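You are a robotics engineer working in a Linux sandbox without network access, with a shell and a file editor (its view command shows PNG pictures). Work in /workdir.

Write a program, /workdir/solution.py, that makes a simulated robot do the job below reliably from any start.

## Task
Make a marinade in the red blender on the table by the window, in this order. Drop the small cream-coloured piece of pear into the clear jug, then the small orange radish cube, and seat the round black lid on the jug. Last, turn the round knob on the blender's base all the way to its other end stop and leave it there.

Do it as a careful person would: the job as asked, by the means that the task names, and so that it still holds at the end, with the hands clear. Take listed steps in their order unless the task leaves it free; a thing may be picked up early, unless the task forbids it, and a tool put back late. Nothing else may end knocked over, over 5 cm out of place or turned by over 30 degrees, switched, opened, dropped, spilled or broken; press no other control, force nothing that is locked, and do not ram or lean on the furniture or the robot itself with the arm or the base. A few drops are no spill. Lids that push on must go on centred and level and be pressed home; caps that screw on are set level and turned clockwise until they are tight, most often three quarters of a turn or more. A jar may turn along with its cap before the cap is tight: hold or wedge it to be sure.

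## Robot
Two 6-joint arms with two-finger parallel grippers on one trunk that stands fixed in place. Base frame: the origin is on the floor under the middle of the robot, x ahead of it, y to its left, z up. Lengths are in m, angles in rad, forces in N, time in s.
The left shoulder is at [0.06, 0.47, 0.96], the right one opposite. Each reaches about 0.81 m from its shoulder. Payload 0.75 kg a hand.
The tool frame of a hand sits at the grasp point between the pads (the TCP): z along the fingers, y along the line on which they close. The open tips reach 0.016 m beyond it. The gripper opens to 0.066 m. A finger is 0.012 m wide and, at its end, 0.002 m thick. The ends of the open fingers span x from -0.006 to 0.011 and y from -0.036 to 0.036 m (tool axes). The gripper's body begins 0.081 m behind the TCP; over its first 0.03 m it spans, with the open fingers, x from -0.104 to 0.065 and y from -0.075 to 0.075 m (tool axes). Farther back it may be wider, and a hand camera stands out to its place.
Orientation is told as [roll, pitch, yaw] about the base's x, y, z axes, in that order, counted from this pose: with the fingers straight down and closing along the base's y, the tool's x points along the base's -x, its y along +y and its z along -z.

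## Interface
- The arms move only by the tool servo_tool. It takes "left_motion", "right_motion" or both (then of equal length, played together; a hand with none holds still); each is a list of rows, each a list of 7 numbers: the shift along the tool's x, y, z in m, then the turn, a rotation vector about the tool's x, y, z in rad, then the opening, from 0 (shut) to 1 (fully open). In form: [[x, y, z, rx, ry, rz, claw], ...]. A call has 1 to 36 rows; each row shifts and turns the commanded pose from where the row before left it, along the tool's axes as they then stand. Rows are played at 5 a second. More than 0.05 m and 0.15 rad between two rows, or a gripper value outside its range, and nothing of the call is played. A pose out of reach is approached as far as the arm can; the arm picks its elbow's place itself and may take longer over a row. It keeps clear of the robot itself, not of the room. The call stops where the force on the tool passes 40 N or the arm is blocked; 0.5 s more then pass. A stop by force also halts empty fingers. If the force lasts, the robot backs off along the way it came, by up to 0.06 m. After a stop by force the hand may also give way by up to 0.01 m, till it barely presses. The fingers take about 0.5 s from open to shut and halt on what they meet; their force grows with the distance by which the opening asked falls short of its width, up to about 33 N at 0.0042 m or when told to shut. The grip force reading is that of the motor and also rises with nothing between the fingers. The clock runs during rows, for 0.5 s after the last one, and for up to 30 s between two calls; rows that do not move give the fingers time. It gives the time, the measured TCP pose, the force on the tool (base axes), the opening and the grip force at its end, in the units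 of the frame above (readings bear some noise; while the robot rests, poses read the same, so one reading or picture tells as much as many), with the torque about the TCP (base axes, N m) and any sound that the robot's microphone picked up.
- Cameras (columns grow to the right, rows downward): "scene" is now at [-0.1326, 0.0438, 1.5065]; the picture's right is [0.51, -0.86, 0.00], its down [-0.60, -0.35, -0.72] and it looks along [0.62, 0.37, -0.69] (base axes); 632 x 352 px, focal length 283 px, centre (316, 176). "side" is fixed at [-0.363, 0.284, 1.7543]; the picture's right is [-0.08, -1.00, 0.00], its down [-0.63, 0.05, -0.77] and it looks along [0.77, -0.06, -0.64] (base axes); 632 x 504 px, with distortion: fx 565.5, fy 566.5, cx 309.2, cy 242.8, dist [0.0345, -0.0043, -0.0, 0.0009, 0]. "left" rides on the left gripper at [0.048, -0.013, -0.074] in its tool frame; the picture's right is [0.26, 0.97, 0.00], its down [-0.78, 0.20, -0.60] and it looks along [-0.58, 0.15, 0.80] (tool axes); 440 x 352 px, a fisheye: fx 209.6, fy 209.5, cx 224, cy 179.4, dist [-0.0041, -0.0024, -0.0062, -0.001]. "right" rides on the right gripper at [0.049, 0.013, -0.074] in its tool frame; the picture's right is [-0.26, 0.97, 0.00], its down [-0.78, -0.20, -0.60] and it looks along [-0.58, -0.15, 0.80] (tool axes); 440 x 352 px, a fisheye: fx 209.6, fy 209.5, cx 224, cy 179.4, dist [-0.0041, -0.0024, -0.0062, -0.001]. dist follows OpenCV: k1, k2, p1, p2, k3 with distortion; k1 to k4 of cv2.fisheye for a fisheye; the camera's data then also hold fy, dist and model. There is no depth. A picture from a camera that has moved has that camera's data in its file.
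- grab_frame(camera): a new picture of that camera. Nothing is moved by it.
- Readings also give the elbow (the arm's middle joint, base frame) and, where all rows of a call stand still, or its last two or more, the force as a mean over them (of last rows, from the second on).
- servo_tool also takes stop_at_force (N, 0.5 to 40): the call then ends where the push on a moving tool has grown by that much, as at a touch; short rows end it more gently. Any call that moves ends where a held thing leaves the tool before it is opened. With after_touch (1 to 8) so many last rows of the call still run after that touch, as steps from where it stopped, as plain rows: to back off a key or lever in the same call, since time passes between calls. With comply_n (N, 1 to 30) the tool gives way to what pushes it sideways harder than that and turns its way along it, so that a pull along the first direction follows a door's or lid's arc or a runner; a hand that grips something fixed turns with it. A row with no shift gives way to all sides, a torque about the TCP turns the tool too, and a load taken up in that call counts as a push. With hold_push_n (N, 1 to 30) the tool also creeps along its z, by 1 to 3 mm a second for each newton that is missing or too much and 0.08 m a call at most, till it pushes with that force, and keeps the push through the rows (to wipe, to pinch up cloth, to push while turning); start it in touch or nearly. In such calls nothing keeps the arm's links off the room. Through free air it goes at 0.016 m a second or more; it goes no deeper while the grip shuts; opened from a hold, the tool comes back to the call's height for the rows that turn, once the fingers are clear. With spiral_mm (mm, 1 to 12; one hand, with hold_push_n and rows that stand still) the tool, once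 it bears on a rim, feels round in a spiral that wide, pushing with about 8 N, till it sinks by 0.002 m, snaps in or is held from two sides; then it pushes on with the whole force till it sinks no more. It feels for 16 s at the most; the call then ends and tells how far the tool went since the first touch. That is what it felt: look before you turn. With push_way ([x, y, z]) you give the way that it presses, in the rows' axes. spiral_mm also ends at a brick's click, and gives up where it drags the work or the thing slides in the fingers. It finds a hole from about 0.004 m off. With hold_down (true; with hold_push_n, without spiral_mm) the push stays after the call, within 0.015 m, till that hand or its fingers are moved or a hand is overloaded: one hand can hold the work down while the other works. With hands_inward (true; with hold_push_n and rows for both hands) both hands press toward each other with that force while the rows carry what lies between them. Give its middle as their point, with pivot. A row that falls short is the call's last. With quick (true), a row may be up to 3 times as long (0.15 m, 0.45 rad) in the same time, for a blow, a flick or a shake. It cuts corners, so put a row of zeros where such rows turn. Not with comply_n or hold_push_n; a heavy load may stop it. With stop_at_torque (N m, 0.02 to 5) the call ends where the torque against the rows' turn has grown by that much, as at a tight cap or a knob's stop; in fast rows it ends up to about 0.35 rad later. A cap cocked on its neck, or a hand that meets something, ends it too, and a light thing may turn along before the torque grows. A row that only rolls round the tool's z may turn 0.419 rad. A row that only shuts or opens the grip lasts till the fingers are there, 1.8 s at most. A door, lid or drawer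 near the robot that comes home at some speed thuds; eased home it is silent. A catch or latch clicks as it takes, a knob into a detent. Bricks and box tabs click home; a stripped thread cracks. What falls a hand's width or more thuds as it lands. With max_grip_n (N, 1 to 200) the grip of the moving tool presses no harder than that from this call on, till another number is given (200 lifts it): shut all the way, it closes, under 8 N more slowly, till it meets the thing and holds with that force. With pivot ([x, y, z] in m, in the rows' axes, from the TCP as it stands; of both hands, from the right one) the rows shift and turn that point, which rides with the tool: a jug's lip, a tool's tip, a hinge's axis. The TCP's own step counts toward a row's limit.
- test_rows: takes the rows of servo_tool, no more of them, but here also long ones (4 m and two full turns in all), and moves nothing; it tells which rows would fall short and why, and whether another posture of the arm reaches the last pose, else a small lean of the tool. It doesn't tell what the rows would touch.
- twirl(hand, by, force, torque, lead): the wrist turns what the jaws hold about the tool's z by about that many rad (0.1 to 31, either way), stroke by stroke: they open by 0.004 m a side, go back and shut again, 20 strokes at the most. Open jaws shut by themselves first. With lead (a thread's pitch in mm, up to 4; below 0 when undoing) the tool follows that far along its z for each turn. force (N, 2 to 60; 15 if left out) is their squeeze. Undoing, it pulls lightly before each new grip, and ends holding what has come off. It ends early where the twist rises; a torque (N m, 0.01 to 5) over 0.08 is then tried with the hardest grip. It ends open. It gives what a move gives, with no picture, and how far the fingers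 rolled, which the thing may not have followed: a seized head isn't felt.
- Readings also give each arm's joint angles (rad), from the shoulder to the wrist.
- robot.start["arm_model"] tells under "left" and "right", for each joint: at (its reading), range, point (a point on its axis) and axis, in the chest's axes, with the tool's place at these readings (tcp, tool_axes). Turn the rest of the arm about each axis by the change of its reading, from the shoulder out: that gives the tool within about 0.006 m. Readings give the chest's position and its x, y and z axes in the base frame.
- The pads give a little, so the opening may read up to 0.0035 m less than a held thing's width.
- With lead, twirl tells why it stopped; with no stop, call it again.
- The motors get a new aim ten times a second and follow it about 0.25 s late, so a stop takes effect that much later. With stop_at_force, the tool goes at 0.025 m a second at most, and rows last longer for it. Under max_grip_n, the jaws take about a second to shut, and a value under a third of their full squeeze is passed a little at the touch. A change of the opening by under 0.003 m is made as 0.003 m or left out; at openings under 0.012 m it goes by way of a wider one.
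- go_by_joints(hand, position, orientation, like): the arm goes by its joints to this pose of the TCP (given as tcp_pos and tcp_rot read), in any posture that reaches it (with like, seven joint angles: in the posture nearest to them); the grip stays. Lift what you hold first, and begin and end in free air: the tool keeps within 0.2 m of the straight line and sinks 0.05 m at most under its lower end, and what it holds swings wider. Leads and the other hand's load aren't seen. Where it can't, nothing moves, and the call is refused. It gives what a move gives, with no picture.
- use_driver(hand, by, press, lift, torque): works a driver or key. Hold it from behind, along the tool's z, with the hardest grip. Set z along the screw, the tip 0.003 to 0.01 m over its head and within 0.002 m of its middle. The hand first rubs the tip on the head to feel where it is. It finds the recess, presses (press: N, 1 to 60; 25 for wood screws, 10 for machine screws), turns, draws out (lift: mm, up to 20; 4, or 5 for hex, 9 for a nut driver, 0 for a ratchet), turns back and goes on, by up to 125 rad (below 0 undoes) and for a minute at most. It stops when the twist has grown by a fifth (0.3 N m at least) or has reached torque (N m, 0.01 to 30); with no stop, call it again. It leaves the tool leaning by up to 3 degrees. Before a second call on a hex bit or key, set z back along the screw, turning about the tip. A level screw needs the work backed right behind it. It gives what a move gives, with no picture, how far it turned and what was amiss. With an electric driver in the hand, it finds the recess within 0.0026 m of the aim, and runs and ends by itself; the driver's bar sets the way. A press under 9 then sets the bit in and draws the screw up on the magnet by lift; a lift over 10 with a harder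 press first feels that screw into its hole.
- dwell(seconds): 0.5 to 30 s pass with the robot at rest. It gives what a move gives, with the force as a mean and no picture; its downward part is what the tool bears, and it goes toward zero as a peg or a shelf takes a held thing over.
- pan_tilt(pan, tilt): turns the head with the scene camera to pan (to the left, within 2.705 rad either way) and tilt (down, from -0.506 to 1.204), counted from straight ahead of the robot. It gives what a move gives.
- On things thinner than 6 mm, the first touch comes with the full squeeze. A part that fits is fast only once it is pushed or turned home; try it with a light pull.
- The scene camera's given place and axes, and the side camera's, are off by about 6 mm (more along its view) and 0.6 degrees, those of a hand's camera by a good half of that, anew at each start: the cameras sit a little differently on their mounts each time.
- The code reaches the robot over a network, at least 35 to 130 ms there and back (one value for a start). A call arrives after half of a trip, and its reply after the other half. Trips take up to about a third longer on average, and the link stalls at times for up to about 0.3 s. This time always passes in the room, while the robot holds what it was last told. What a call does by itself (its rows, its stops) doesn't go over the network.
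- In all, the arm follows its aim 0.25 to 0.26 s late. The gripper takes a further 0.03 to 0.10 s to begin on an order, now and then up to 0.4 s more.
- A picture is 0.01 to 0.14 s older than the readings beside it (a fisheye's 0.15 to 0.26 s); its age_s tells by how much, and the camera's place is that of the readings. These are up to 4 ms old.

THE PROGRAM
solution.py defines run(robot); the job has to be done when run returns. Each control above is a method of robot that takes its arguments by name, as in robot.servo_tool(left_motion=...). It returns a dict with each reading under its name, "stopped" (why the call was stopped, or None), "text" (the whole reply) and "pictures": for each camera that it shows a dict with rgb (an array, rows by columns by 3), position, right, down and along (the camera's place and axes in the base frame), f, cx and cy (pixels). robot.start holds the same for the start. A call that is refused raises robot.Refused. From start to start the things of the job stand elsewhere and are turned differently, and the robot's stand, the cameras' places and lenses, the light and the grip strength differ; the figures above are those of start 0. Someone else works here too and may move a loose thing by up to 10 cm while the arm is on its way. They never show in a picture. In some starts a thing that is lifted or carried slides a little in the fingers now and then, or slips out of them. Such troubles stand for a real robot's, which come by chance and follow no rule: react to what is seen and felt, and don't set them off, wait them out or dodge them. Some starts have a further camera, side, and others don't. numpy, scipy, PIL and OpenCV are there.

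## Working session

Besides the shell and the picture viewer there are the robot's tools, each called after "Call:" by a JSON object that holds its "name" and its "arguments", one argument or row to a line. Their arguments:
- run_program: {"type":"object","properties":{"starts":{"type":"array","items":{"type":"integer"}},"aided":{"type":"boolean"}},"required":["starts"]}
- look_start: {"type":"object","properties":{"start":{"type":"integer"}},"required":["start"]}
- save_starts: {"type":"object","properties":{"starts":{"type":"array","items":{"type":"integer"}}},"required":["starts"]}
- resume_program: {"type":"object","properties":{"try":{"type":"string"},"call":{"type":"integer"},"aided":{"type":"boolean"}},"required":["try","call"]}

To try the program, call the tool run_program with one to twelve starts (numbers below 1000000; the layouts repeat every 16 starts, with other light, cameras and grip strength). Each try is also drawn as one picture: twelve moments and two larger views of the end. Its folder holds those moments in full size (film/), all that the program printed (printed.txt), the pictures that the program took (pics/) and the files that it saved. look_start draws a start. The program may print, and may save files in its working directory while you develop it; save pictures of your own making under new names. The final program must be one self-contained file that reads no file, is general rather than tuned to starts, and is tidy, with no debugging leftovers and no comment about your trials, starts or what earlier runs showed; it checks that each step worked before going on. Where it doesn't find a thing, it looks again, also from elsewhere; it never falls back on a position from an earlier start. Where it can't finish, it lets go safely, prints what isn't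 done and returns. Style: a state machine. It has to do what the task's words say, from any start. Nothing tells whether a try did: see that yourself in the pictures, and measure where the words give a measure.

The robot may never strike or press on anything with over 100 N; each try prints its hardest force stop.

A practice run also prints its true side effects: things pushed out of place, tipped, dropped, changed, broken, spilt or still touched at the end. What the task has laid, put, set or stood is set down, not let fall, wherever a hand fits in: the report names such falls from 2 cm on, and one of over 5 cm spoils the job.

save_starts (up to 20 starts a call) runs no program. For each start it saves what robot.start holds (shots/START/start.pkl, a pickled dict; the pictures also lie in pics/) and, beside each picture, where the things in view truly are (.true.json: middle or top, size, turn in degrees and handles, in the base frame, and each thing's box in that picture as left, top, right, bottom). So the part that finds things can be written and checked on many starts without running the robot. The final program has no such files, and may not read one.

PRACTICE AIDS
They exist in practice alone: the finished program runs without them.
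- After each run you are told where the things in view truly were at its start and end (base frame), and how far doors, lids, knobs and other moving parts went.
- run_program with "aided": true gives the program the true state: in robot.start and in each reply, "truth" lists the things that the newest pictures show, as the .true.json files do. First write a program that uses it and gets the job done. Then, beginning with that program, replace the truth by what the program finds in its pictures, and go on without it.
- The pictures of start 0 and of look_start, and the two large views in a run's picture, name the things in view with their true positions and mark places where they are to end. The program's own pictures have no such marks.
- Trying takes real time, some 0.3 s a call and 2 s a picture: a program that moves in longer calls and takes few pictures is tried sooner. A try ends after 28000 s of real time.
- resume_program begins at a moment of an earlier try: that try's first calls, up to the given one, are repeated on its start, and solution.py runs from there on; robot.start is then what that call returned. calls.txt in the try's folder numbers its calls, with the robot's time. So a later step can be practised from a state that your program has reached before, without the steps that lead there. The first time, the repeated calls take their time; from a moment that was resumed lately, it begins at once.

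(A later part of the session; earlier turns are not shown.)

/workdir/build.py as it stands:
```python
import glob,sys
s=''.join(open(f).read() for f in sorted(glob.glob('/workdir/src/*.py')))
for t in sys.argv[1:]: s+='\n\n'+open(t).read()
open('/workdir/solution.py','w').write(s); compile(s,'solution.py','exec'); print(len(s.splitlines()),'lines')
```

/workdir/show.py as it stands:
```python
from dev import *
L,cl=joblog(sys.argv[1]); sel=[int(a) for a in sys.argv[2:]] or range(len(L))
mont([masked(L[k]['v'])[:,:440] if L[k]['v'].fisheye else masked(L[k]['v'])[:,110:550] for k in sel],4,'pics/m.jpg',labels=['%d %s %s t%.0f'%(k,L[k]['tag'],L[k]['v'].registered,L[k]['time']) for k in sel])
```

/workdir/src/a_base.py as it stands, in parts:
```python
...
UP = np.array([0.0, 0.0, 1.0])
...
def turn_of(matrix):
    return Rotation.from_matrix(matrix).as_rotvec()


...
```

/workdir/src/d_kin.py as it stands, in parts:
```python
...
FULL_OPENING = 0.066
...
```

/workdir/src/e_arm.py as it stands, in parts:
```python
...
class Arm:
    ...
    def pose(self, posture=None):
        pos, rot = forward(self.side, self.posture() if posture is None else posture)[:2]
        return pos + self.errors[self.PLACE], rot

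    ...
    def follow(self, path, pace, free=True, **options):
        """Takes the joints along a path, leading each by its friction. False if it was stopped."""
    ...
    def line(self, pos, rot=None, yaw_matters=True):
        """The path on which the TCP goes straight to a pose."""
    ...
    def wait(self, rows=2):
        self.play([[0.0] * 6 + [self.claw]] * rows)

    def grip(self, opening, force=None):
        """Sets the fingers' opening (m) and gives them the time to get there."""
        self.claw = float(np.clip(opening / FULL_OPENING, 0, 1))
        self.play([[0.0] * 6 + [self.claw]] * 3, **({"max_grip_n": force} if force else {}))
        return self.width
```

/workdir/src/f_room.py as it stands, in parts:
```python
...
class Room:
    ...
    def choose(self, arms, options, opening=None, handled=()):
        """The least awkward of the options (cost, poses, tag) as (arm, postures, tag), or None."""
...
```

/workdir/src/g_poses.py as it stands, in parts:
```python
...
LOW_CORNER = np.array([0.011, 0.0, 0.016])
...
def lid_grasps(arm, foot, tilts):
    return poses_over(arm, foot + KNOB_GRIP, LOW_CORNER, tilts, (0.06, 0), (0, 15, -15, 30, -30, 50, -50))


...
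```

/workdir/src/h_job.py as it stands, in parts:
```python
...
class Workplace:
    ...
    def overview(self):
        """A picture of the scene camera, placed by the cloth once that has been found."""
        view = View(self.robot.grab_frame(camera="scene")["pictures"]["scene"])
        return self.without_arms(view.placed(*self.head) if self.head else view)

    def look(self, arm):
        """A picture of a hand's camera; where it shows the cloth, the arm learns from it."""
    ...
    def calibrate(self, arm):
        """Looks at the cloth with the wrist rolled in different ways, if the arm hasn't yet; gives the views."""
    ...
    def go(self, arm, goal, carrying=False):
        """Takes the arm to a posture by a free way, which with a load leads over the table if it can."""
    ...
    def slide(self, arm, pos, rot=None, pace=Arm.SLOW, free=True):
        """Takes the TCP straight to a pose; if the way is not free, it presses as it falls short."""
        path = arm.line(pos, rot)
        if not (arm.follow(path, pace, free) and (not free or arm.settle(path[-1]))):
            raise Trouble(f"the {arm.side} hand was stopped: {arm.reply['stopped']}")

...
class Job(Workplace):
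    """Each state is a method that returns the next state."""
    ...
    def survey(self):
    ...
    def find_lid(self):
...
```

Call:
{"name": "run_program", "arguments": {
  "starts": [0],
  "aided": true
}}

```text
start 0: the program ran to its end; ended at 114 s after 67 calls; force stops 0; side effects: none; picture: runs/010_start0/film.png
truly, at the start (base frame, m): pear piece middle [0.291, 0.122, 0.759], turned -16.0 degrees; blender jug middle [0.511, 0.121, 1.003], turned -85.0 degrees; radish cube middle [0.362, 0.113, 0.76], turned 23.0 degrees; blender lid middle [0.354, 0.336, 0.769], turned 72.0 degrees; blender speed dial middle [0.416, 0.137, 0.835], turned to 0.0 degrees (shut 0.0, open 120.0)
truly, at the end (base frame, m): pear piece middle [0.537, 0.154, 0.937], turned -50.0 degrees; blender jug middle [0.511, 0.121, 1.003], turned -85.0 degrees; radish cube middle [0.473, 0.14, 0.936], turned -80.0 degrees; blender lid middle [0.354, 0.334, 0.769], turned 74.0 degrees; blender speed dial middle [0.416, 0.137, 0.835], turned to 0.0 degrees (shut 0.0, open 120.0); blender middle [0.508, 0.146, 0.825], turned -85.0 degrees; blender drive middle [0.508, 0.146, 0.896], turned to -0.0 degrees (shut 0.0, open 180.0)
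truly, parts that move: blender speed dial turns from 0 (shut) to 120 (open) degrees: 0 at the start, 0 to 0 on the way, 0 at the end; blender drive turns from 0 (shut) to 180 (open) degrees: 0 at the start, 0 to 0 on the way, -0 at the end
59 ])), (np.float32(0.89), array([0.2898, 0.1241, 0.759 ]))] True
pick_piece 26.9 0.0
standoff 0.88 [0.554  0.4177 0.    ] True tilt 0.0
width 0.0213 5.7 [ 0.2038  0.7193 -1.9628]
drop_piece 43.0 0.0
over jug 0.0213 29.999999999999996 [-0.0023  0.0024  0.0532]
   ~ 50.0 heard: thud
find_piece 50.0 0.0
radish [0.3609 0.1144 0.76  ] [(np.float32(1.11), array([0.3601, 0.1151, 0.76  ])), (np.float32(1.11), array([0.3601, 0.1151, 0.76  ]))] True
pick_piece 59.6 0.0
standoff 0.64 [-1.7747  0.252   0.    ] True tilt 29.999999999999993
width 0.0213 6.4 [-0.4563  1.7174  0.7099]
drop_piece 78.5 0.0
over jug 0.0213 29.999999999999996 [-0.0012  0.0015  0.0543]
   ~ 90.3 heard: thud
find_lid 90.3 0.0
lid [0.3515 0.3381 0.75  ] 0.831479419283098 True
pick_lid 98.5 0.0
[(np.float64(0.42), 'left', 35), (np.float64(0.38), 'left', 40), (np.float64(0.41), 'left', 45), (np.float64(0.55), 'left', 50), (np.float64(0.76), 'left', 55), (np.float64(1.03), 'left', 60), (np.float64(1.31), 'left', 65)]
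touch [-0.4838 -0.6453 -3.8398] [3.7, -2.9, 7.3]
width 0.0504 [-0.063  -0.0925 -4.1378] [3.5, 1.4, 5.6]
   !! stopped servo_tool stopped in row 9 (left hand): the held thing left the tool; the commanded pose is now the measured one 113.7
Traceback (most recent call last):
  File "solution.py", line 1472, in run
    try: job.run()
         ~~~~~~~^^
  File "solution.py", line 1206, in run
    state = state()
  File "solution.py", line 1384, in pick_lid
    self.slide(arm, *arm.pose(path[0]))
    ~~~~~~~~~~^^^^^^^^^^^^^^^^^^^^^^^^^
  File "solution.py", line 1174, in slide
    raise Trouble(f"the {arm.side} hand was stopped: {arm.reply['stopped']}")
<run_path>.Trouble: the left hand was stopped: stopped in row 9 (left hand): the held thing left the tool; the commanded pose is now the measured one
Traceback (most recent call last):
  File "solution.py", line 1472, in run
    try: job.run()
         ~~~~~~~^^
  File "solution.py", line 1206, in run
    state = state()
  File "solution.py", line 1384, in pick_lid
    self.slide(arm, *arm.pose(path[0]))
    ~~~~~~~~~~^^^^^^^^^^^^^^^^^^^^^^^^^
  File "solution.py", line 1174, in slide
    raise Trouble(f"the {arm.side} hand was stopped: {arm.reply['stopped']}")
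<run_path>.Trouble: the left hand was stopped: stopped in row 9 (left hand): the held thing left the tool; the commanded pose is now the measured one

cpu 12 [('left', [3, -8, 2, -4, -27, -67, -7, 0, -2, -3, 2, 2, 5, -3, -1]), ('right', [0, 0, 0, 0, 0, 0, 0, 0, 0, 0, 0, 0, 0, 0, 0])]
```

```bash
cd /workdir && cut -c1-150 runs/010_start0/calls.txt | tail -22; python3 show.py 010_start0 6 7 8 9 10 11 12 13 14; ls runs/010_start0/film
```

```text
46 85.5 s servo_tool
47 86.6 s servo_tool
48 87.8 s servo_tool
49 88.9 s servo_tool
50 88.9 s grab_frame
51 90.3 s servo_tool
52 90.4 s grab_frame
53 91.7 s servo_tool
54 96.5 s servo_tool
55 97.7 s servo_tool
56 98.5 s servo_tool
57 98.5 s grab_frame
58 99.9 s servo_tool
59 103.5 s servo_tool
60 104.7 s servo_tool
61 105.5 s servo_tool
62 105.5 s grab_frame
63 105.8 s grab_frame
64 108.0 s servo_tool
65 109.5 s servo_tool
66 110.9 s servo_tool
67 113.7 s servo_tool
00_0s.png
01_6s.png
02_20s.png
03_31s.png
04_49s.png
05_50s.png
06_67s.png
07_77s.png
08_89s.png
09_97s.png
10_106s.png
11_114s.png
```

View /workdir/pics/m.jpg

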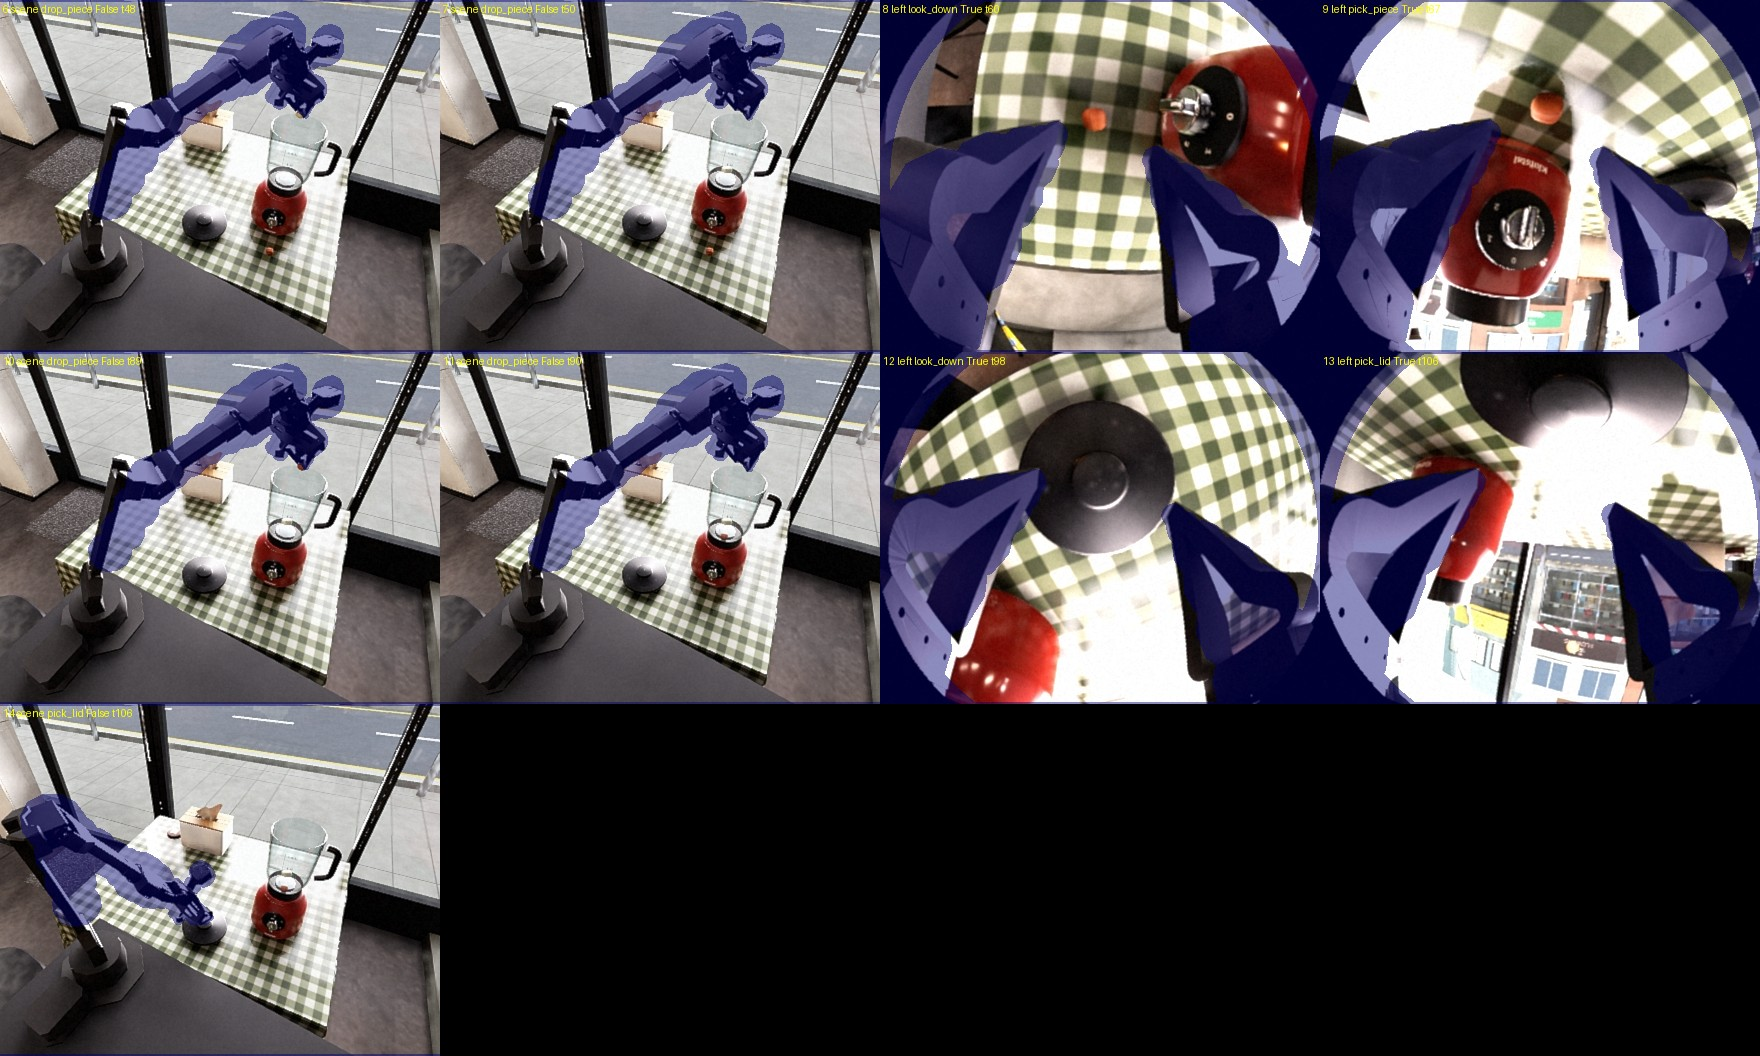

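```bash
cd /workdir && cat > exp/touch.py <<'E'
def _run(self):
    self.survey(); self.todo=['lid','dial']; self.find_lid()
    arm=self.arms[0]; w=self.arms[1]; self.calibrate(w)
    for tilt in np.radians([40,55]):
        _,path,_=self.room.choose([arm], lid_grasps(arm, self.lid, [tilt]), FULL_OPENING, ["lid"])
        pos,rot=arm.pose(path[1]); self.go(arm,path[0])
        self.slide(arm,pos+0.008*UP,rot)
        for dz in range(6,-17,-2):
            arm.follow(arm.line(pos+dz*0.001*UP,rot),arm.CREEP,False)
            p,R=arm.pose(); print(dz,((p+R@LOW_CORNER-self.lid)*1000).round(1),np.degrees(turn_of(R@rot.T)).round(1),arm.reply['left_force'])
        self.look(arm)
        arm.follow(arm.line(arm.pose()[0]+0.0*UP,rot),arm.CREEP,False)
        print('width',arm.grip(0,200),arm.reply['left_grip_force']); arm.wait(3); print(arm.width,arm.reply['left_grip_force'])
        p,R=arm.pose(); print(((p+R@LOW_CORNER-self.lid)*1000).round(1))
        self.look(arm)
        try:
            self.slide(arm,pos+0.04*UP,rot); print('lifted',arm.width); self.look(arm); self.overview()
            print([t for t in self.robot._truth if 'lid' in t['name']],arm.pose()[0]+rot@LOW_CORNER)
            self.slide(arm,p,rot)
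        except Trouble as t: print(t)
        arm.grip(0.066); self.slide(arm,*arm.pose(path[0])); self.find_lid()
Job.run=_run
E
python3 build.py exp/log.py exp/touch.py
```

```text
1500 lines
```

Call:
{"name": "run_program", "arguments": {
  "starts": [0],
  "aided": true
}}

```text
start 0: the program ran to its end; ended at 164 s after 113 calls; force stops 0; side effects: none; picture: runs/011_start0/film.png
truly, at the start (base frame, m): pear piece middle [0.291, 0.122, 0.759], turned -16.0 degrees; blender jug middle [0.511, 0.121, 1.003], turned -85.0 degrees; radish cube middle [0.362, 0.113, 0.76], turned 23.0 degrees; blender lid middle [0.354, 0.336, 0.769], turned 72.0 degrees; blender speed dial middle [0.416, 0.137, 0.835], turned to 0.0 degrees (shut 0.0, open 120.0)
truly, at the end (base frame, m): pear piece middle [0.291, 0.122, 0.759], turned -16.0 degrees; blender jug middle [0.511, 0.121, 1.003], turned -85.0 degrees; radish cube middle [0.362, 0.113, 0.76], turned 23.0 degrees; blender lid middle [0.353, 0.334, 0.769], turned 74.0 degrees; blender speed dial middle [0.416, 0.137, 0.835], turned to 0.0 degrees (shut 0.0, open 120.0); blender drive middle [0.508, 0.146, 0.896], turned to 0.0 degrees (shut 0.0, open 180.0); blender middle [0.508, 0.146, 0.825], turned -85.0 degrees
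truly, parts that move: blender speed dial turns from 0 (shut) to 120 (open) degrees: 0 at the start, 0 to 0 on the way, 0 at the end; blender drive turns from 0 (shut) to 180 (open) degrees: 0 at the start, 0 to 0 on the way, 0 at the end
lid [0.3515 0.3382 0.75  ] 0.8081220356417685 True
6 [-0.3  0.3 34.1] [ 0.   0.  -0.1] [2.9, -3.4, 7.6]
4 [-0.4  0.8 32.5] [ 0.1  0.1 -0.1] [3.0, -3.6, 6.6]
2 [-0.6  0.9 30.8] [0.  0.2 0.3] [3.5, 1.1, 8.0]
0 [-0.1  0.8 28.5] [-0.   0.1  0.2] [4.5, 0.2, 8.4]
-2 [-0.3  1.  26. ] [-0.   0.1  0.2] [4.5, 0.1, 7.5]
-4 [ 0.3 -0.  25.4] [ 0.1 -0.2  0. ] [-6.6, 5.7, 9.5]
-6 [ 1.8 -0.7 25. ] [ 0.1 -0.7 -0.3] [-7.3, -0.1, 12.5]
-8 [ 3.3 -1.1 24.8] [-0.1 -1.1 -0.3] [-9.3, 4.7, 15.8]
-10 [ 4.4 -1.1 24.8] [-0.2 -1.2 -0.4] [-13.3, 4.0, 17.0]
-12 [ 6.  -2.  24.9] [-0.6 -1.9 -0.6] [-11.1, 5.4, 23.2]
-14 [ 7.2 -2.4 24.7] [-0.5 -2.1 -0.5] [-10.7, 9.6, 24.2]
-16 [ 9.1 -3.5 25. ] [-0.7 -2.5 -0.4] [-8.5, 3.2, 28.2]
width 0.0504 33.0
0.0504 33.2
[ 8.6 -5.  24.4]
   !! stopped servo_tool stopped in row 7 (left hand): the held thing left the tool; the commanded pose is now the measured one 80.7
the left hand was stopped: stopped in row 7 (left hand): the held thing left the tool; the commanded pose is now the measured one
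lid [0.3527 0.3399 0.75  ] 0.7332959212304937 True
6 [ 1.8  2.2 35.1] [-0.1 -0.3  0.7] [-3.7, 3.9, 11.1]
4 [-1.6 -1.8 32. ] [ 0.1  0.3 -0.7] [-3.7, 1.3, 11.1]
2 [ 1.2  0.5 31. ] [-0.  -0.2  0.2] [-4.0, 4.4, 12.3]
0 [-0.4 -2.  28.3] [ 0.  -0.1 -0.3] [-3.9, 3.6, 11.3]
-2 [-1.2 -2.  26. ] [ 0.  -0.1 -0.7] [-4.2, -0.9, 10.4]
-4 [ 1.5  1.2 24.1] [-0.3  0.1  0.8] [-3.7, 2.2, 13.5]
-6 [-0.2 -2.3 23.8] [-0.3  0.1 -0.7] [-5.4, 1.1, 10.3]
-8 [ 2.4 -0.4 23.5] [-0.1 -0.7  0.1] [-5.2, 5.5, 10.3]
-10 [ 1.5 -4.5 23.7] [-0.4 -1.  -0.9] [-4.2, 1.1, 15.4]
-12 [ 7.1 -2.2 23.6] [-0.8 -1.4  0.3] [-5.6, 1.8, 17.1]
-14 [ 6.5 -4.2 23.4] [-0.6 -2.1 -0.8] [1.0, 2.4, 7.9]
-16 [ 7.7 -1.9 23.5] [-0.7 -2.3  0.4] [3.9, 0.4, 17.4]
width 0.0493 32.6
0.0493 32.6
[ 9.3 -6.5 26.5]
lifted 0.0493
[{'name': 'blender lid', 'centre': [0.345, 0.342, 0.813], 'size': [0.148, 0.144, 0.039], 'yaw': 72.0, 'tilt': 1, 'foot_top_z': [0.792, 0.834], 'handles': [[0.345, 0.342, 0.827]]}] [0.3522 0.34   0.8201]
lid [0.3503 0.3353 0.75  ] 0.8039698510314435 True
cpu 7 [('left', [0, -9, 2, -1, -26, -70, -7, 0, -2, -3, 2, 3, 7, -3, -1]), ('right', [8, -2, -2, -11, -32, -15, -6, 3, 0, -3, -1, -2, -1, -8, 0])]
```

```bash
cd /workdir && cat runs/011_start0/printed.txt; python3 show.py 011_start0 5 6 7 8 9 10 11 12 13 14 15 16
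```

```text
lid [0.3515 0.3382 0.75  ] 0.8081220356417685 True
6 [-0.3  0.3 34.1] [ 0.   0.  -0.1] [2.9, -3.4, 7.6]
4 [-0.4  0.8 32.5] [ 0.1  0.1 -0.1] [3.0, -3.6, 6.6]
2 [-0.6  0.9 30.8] [0.  0.2 0.3] [3.5, 1.1, 8.0]
0 [-0.1  0.8 28.5] [-0.   0.1  0.2] [4.5, 0.2, 8.4]
-2 [-0.3  1.  26. ] [-0.   0.1  0.2] [4.5, 0.1, 7.5]
-4 [ 0.3 -0.  25.4] [ 0.1 -0.2  0. ] [-6.6, 5.7, 9.5]
-6 [ 1.8 -0.7 25. ] [ 0.1 -0.7 -0.3] [-7.3, -0.1, 12.5]
-8 [ 3.3 -1.1 24.8] [-0.1 -1.1 -0.3] [-9.3, 4.7, 15.8]
-10 [ 4.4 -1.1 24.8] [-0.2 -1.2 -0.4] [-13.3, 4.0, 17.0]
-12 [ 6.  -2.  24.9] [-0.6 -1.9 -0.6] [-11.1, 5.4, 23.2]
-14 [ 7.2 -2.4 24.7] [-0.5 -2.1 -0.5] [-10.7, 9.6, 24.2]
-16 [ 9.1 -3.5 25. ] [-0.7 -2.5 -0.4] [-8.5, 3.2, 28.2]
width 0.0504 33.0
0.0504 33.2
[ 8.6 -5.  24.4]
   !! stopped servo_tool stopped in row 7 (left hand): the held thing left the tool; the commanded pose is now the measured one 80.7
the left hand was stopped: stopped in row 7 (left hand): the held thing left the tool; the commanded pose is now the measured one
lid [0.3527 0.3399 0.75  ] 0.7332959212304937 True
6 [ 1.8  2.2 35.1] [-0.1 -0.3  0.7] [-3.7, 3.9, 11.1]
4 [-1.6 -1.8 32. ] [ 0.1  0.3 -0.7] [-3.7, 1.3, 11.1]
2 [ 1.2  0.5 31. ] [-0.  -0.2  0.2] [-4.0, 4.4, 12.3]
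0 [-0.4 -2.  28.3] [ 0.  -0.1 -0.3] [-3.9, 3.6, 11.3]
-2 [-1.2 -2.  26. ] [ 0.  -0.1 -0.7] [-4.2, -0.9, 10.4]
-4 [ 1.5  1.2 24.1] [-0.3  0.1  0.8] [-3.7, 2.2, 13.5]
-6 [-0.2 -2.3 23.8] [-0.3  0.1 -0.7] [-5.4, 1.1, 10.3]
-8 [ 2.4 -0.4 23.5] [-0.1 -0.7  0.1] [-5.2, 5.5, 10.3]
-10 [ 1.5 -4.5 23.7] [-0.4 -1.  -0.9] [-4.2, 1.1, 15.4]
-12 [ 7.1 -2.2 23.6] [-0.8 -1.4  0.3] [-5.6, 1.8, 17.1]
-14 [ 6.5 -4.2 23.4] [-0.6 -2.1 -0.8] [1.0, 2.4, 7.9]
-16 [ 7.7 -1.9 23.5] [-0.7 -2.3  0.4] [3.9, 0.4, 17.4]
width 0.0493 32.6
0.0493 32.6
[ 9.3 -6.5 26.5]
lifted 0.0493
[{'name': 'blender lid', 'centre': [0.345, 0.342, 0.813], 'size': [0.148, 0.144, 0.039], 'yaw': 72.0, 'tilt': 1, 'foot_top_z': [0.792, 0.834], 'handles': [[0.345, 0.342, 0.827]]}] [0.3522 0.34   0.8201]
lid [0.3503 0.3353 0.75  ] 0.8039698510314435 True
cpu 7 [('left', [0, -9, 2, -1, -26, -70, -7, 0, -2, -3, 2, 3, 7, -3, -1]), ('right', [8, -2, -2, -11, -32, -15, -6, 3, 0, -3, -1, -2, -1, -8, 0])]Traceback (most recent call last):
  File "/workdir/show.py", line 3, in <module>
    mont([masked(L[k]['v'])[:,:440] if L[k]['v'].fisheye else masked(L[k]['v'])[:,110:550] for k in sel],4,'pics/m.jpg',labels=['%d %s %s t%.0f'%(k,L[k]['tag'],L[k]['v'].registered,L[k]['time']) for k in sel])
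                                       ~^^^
IndexError: list index out of range
```

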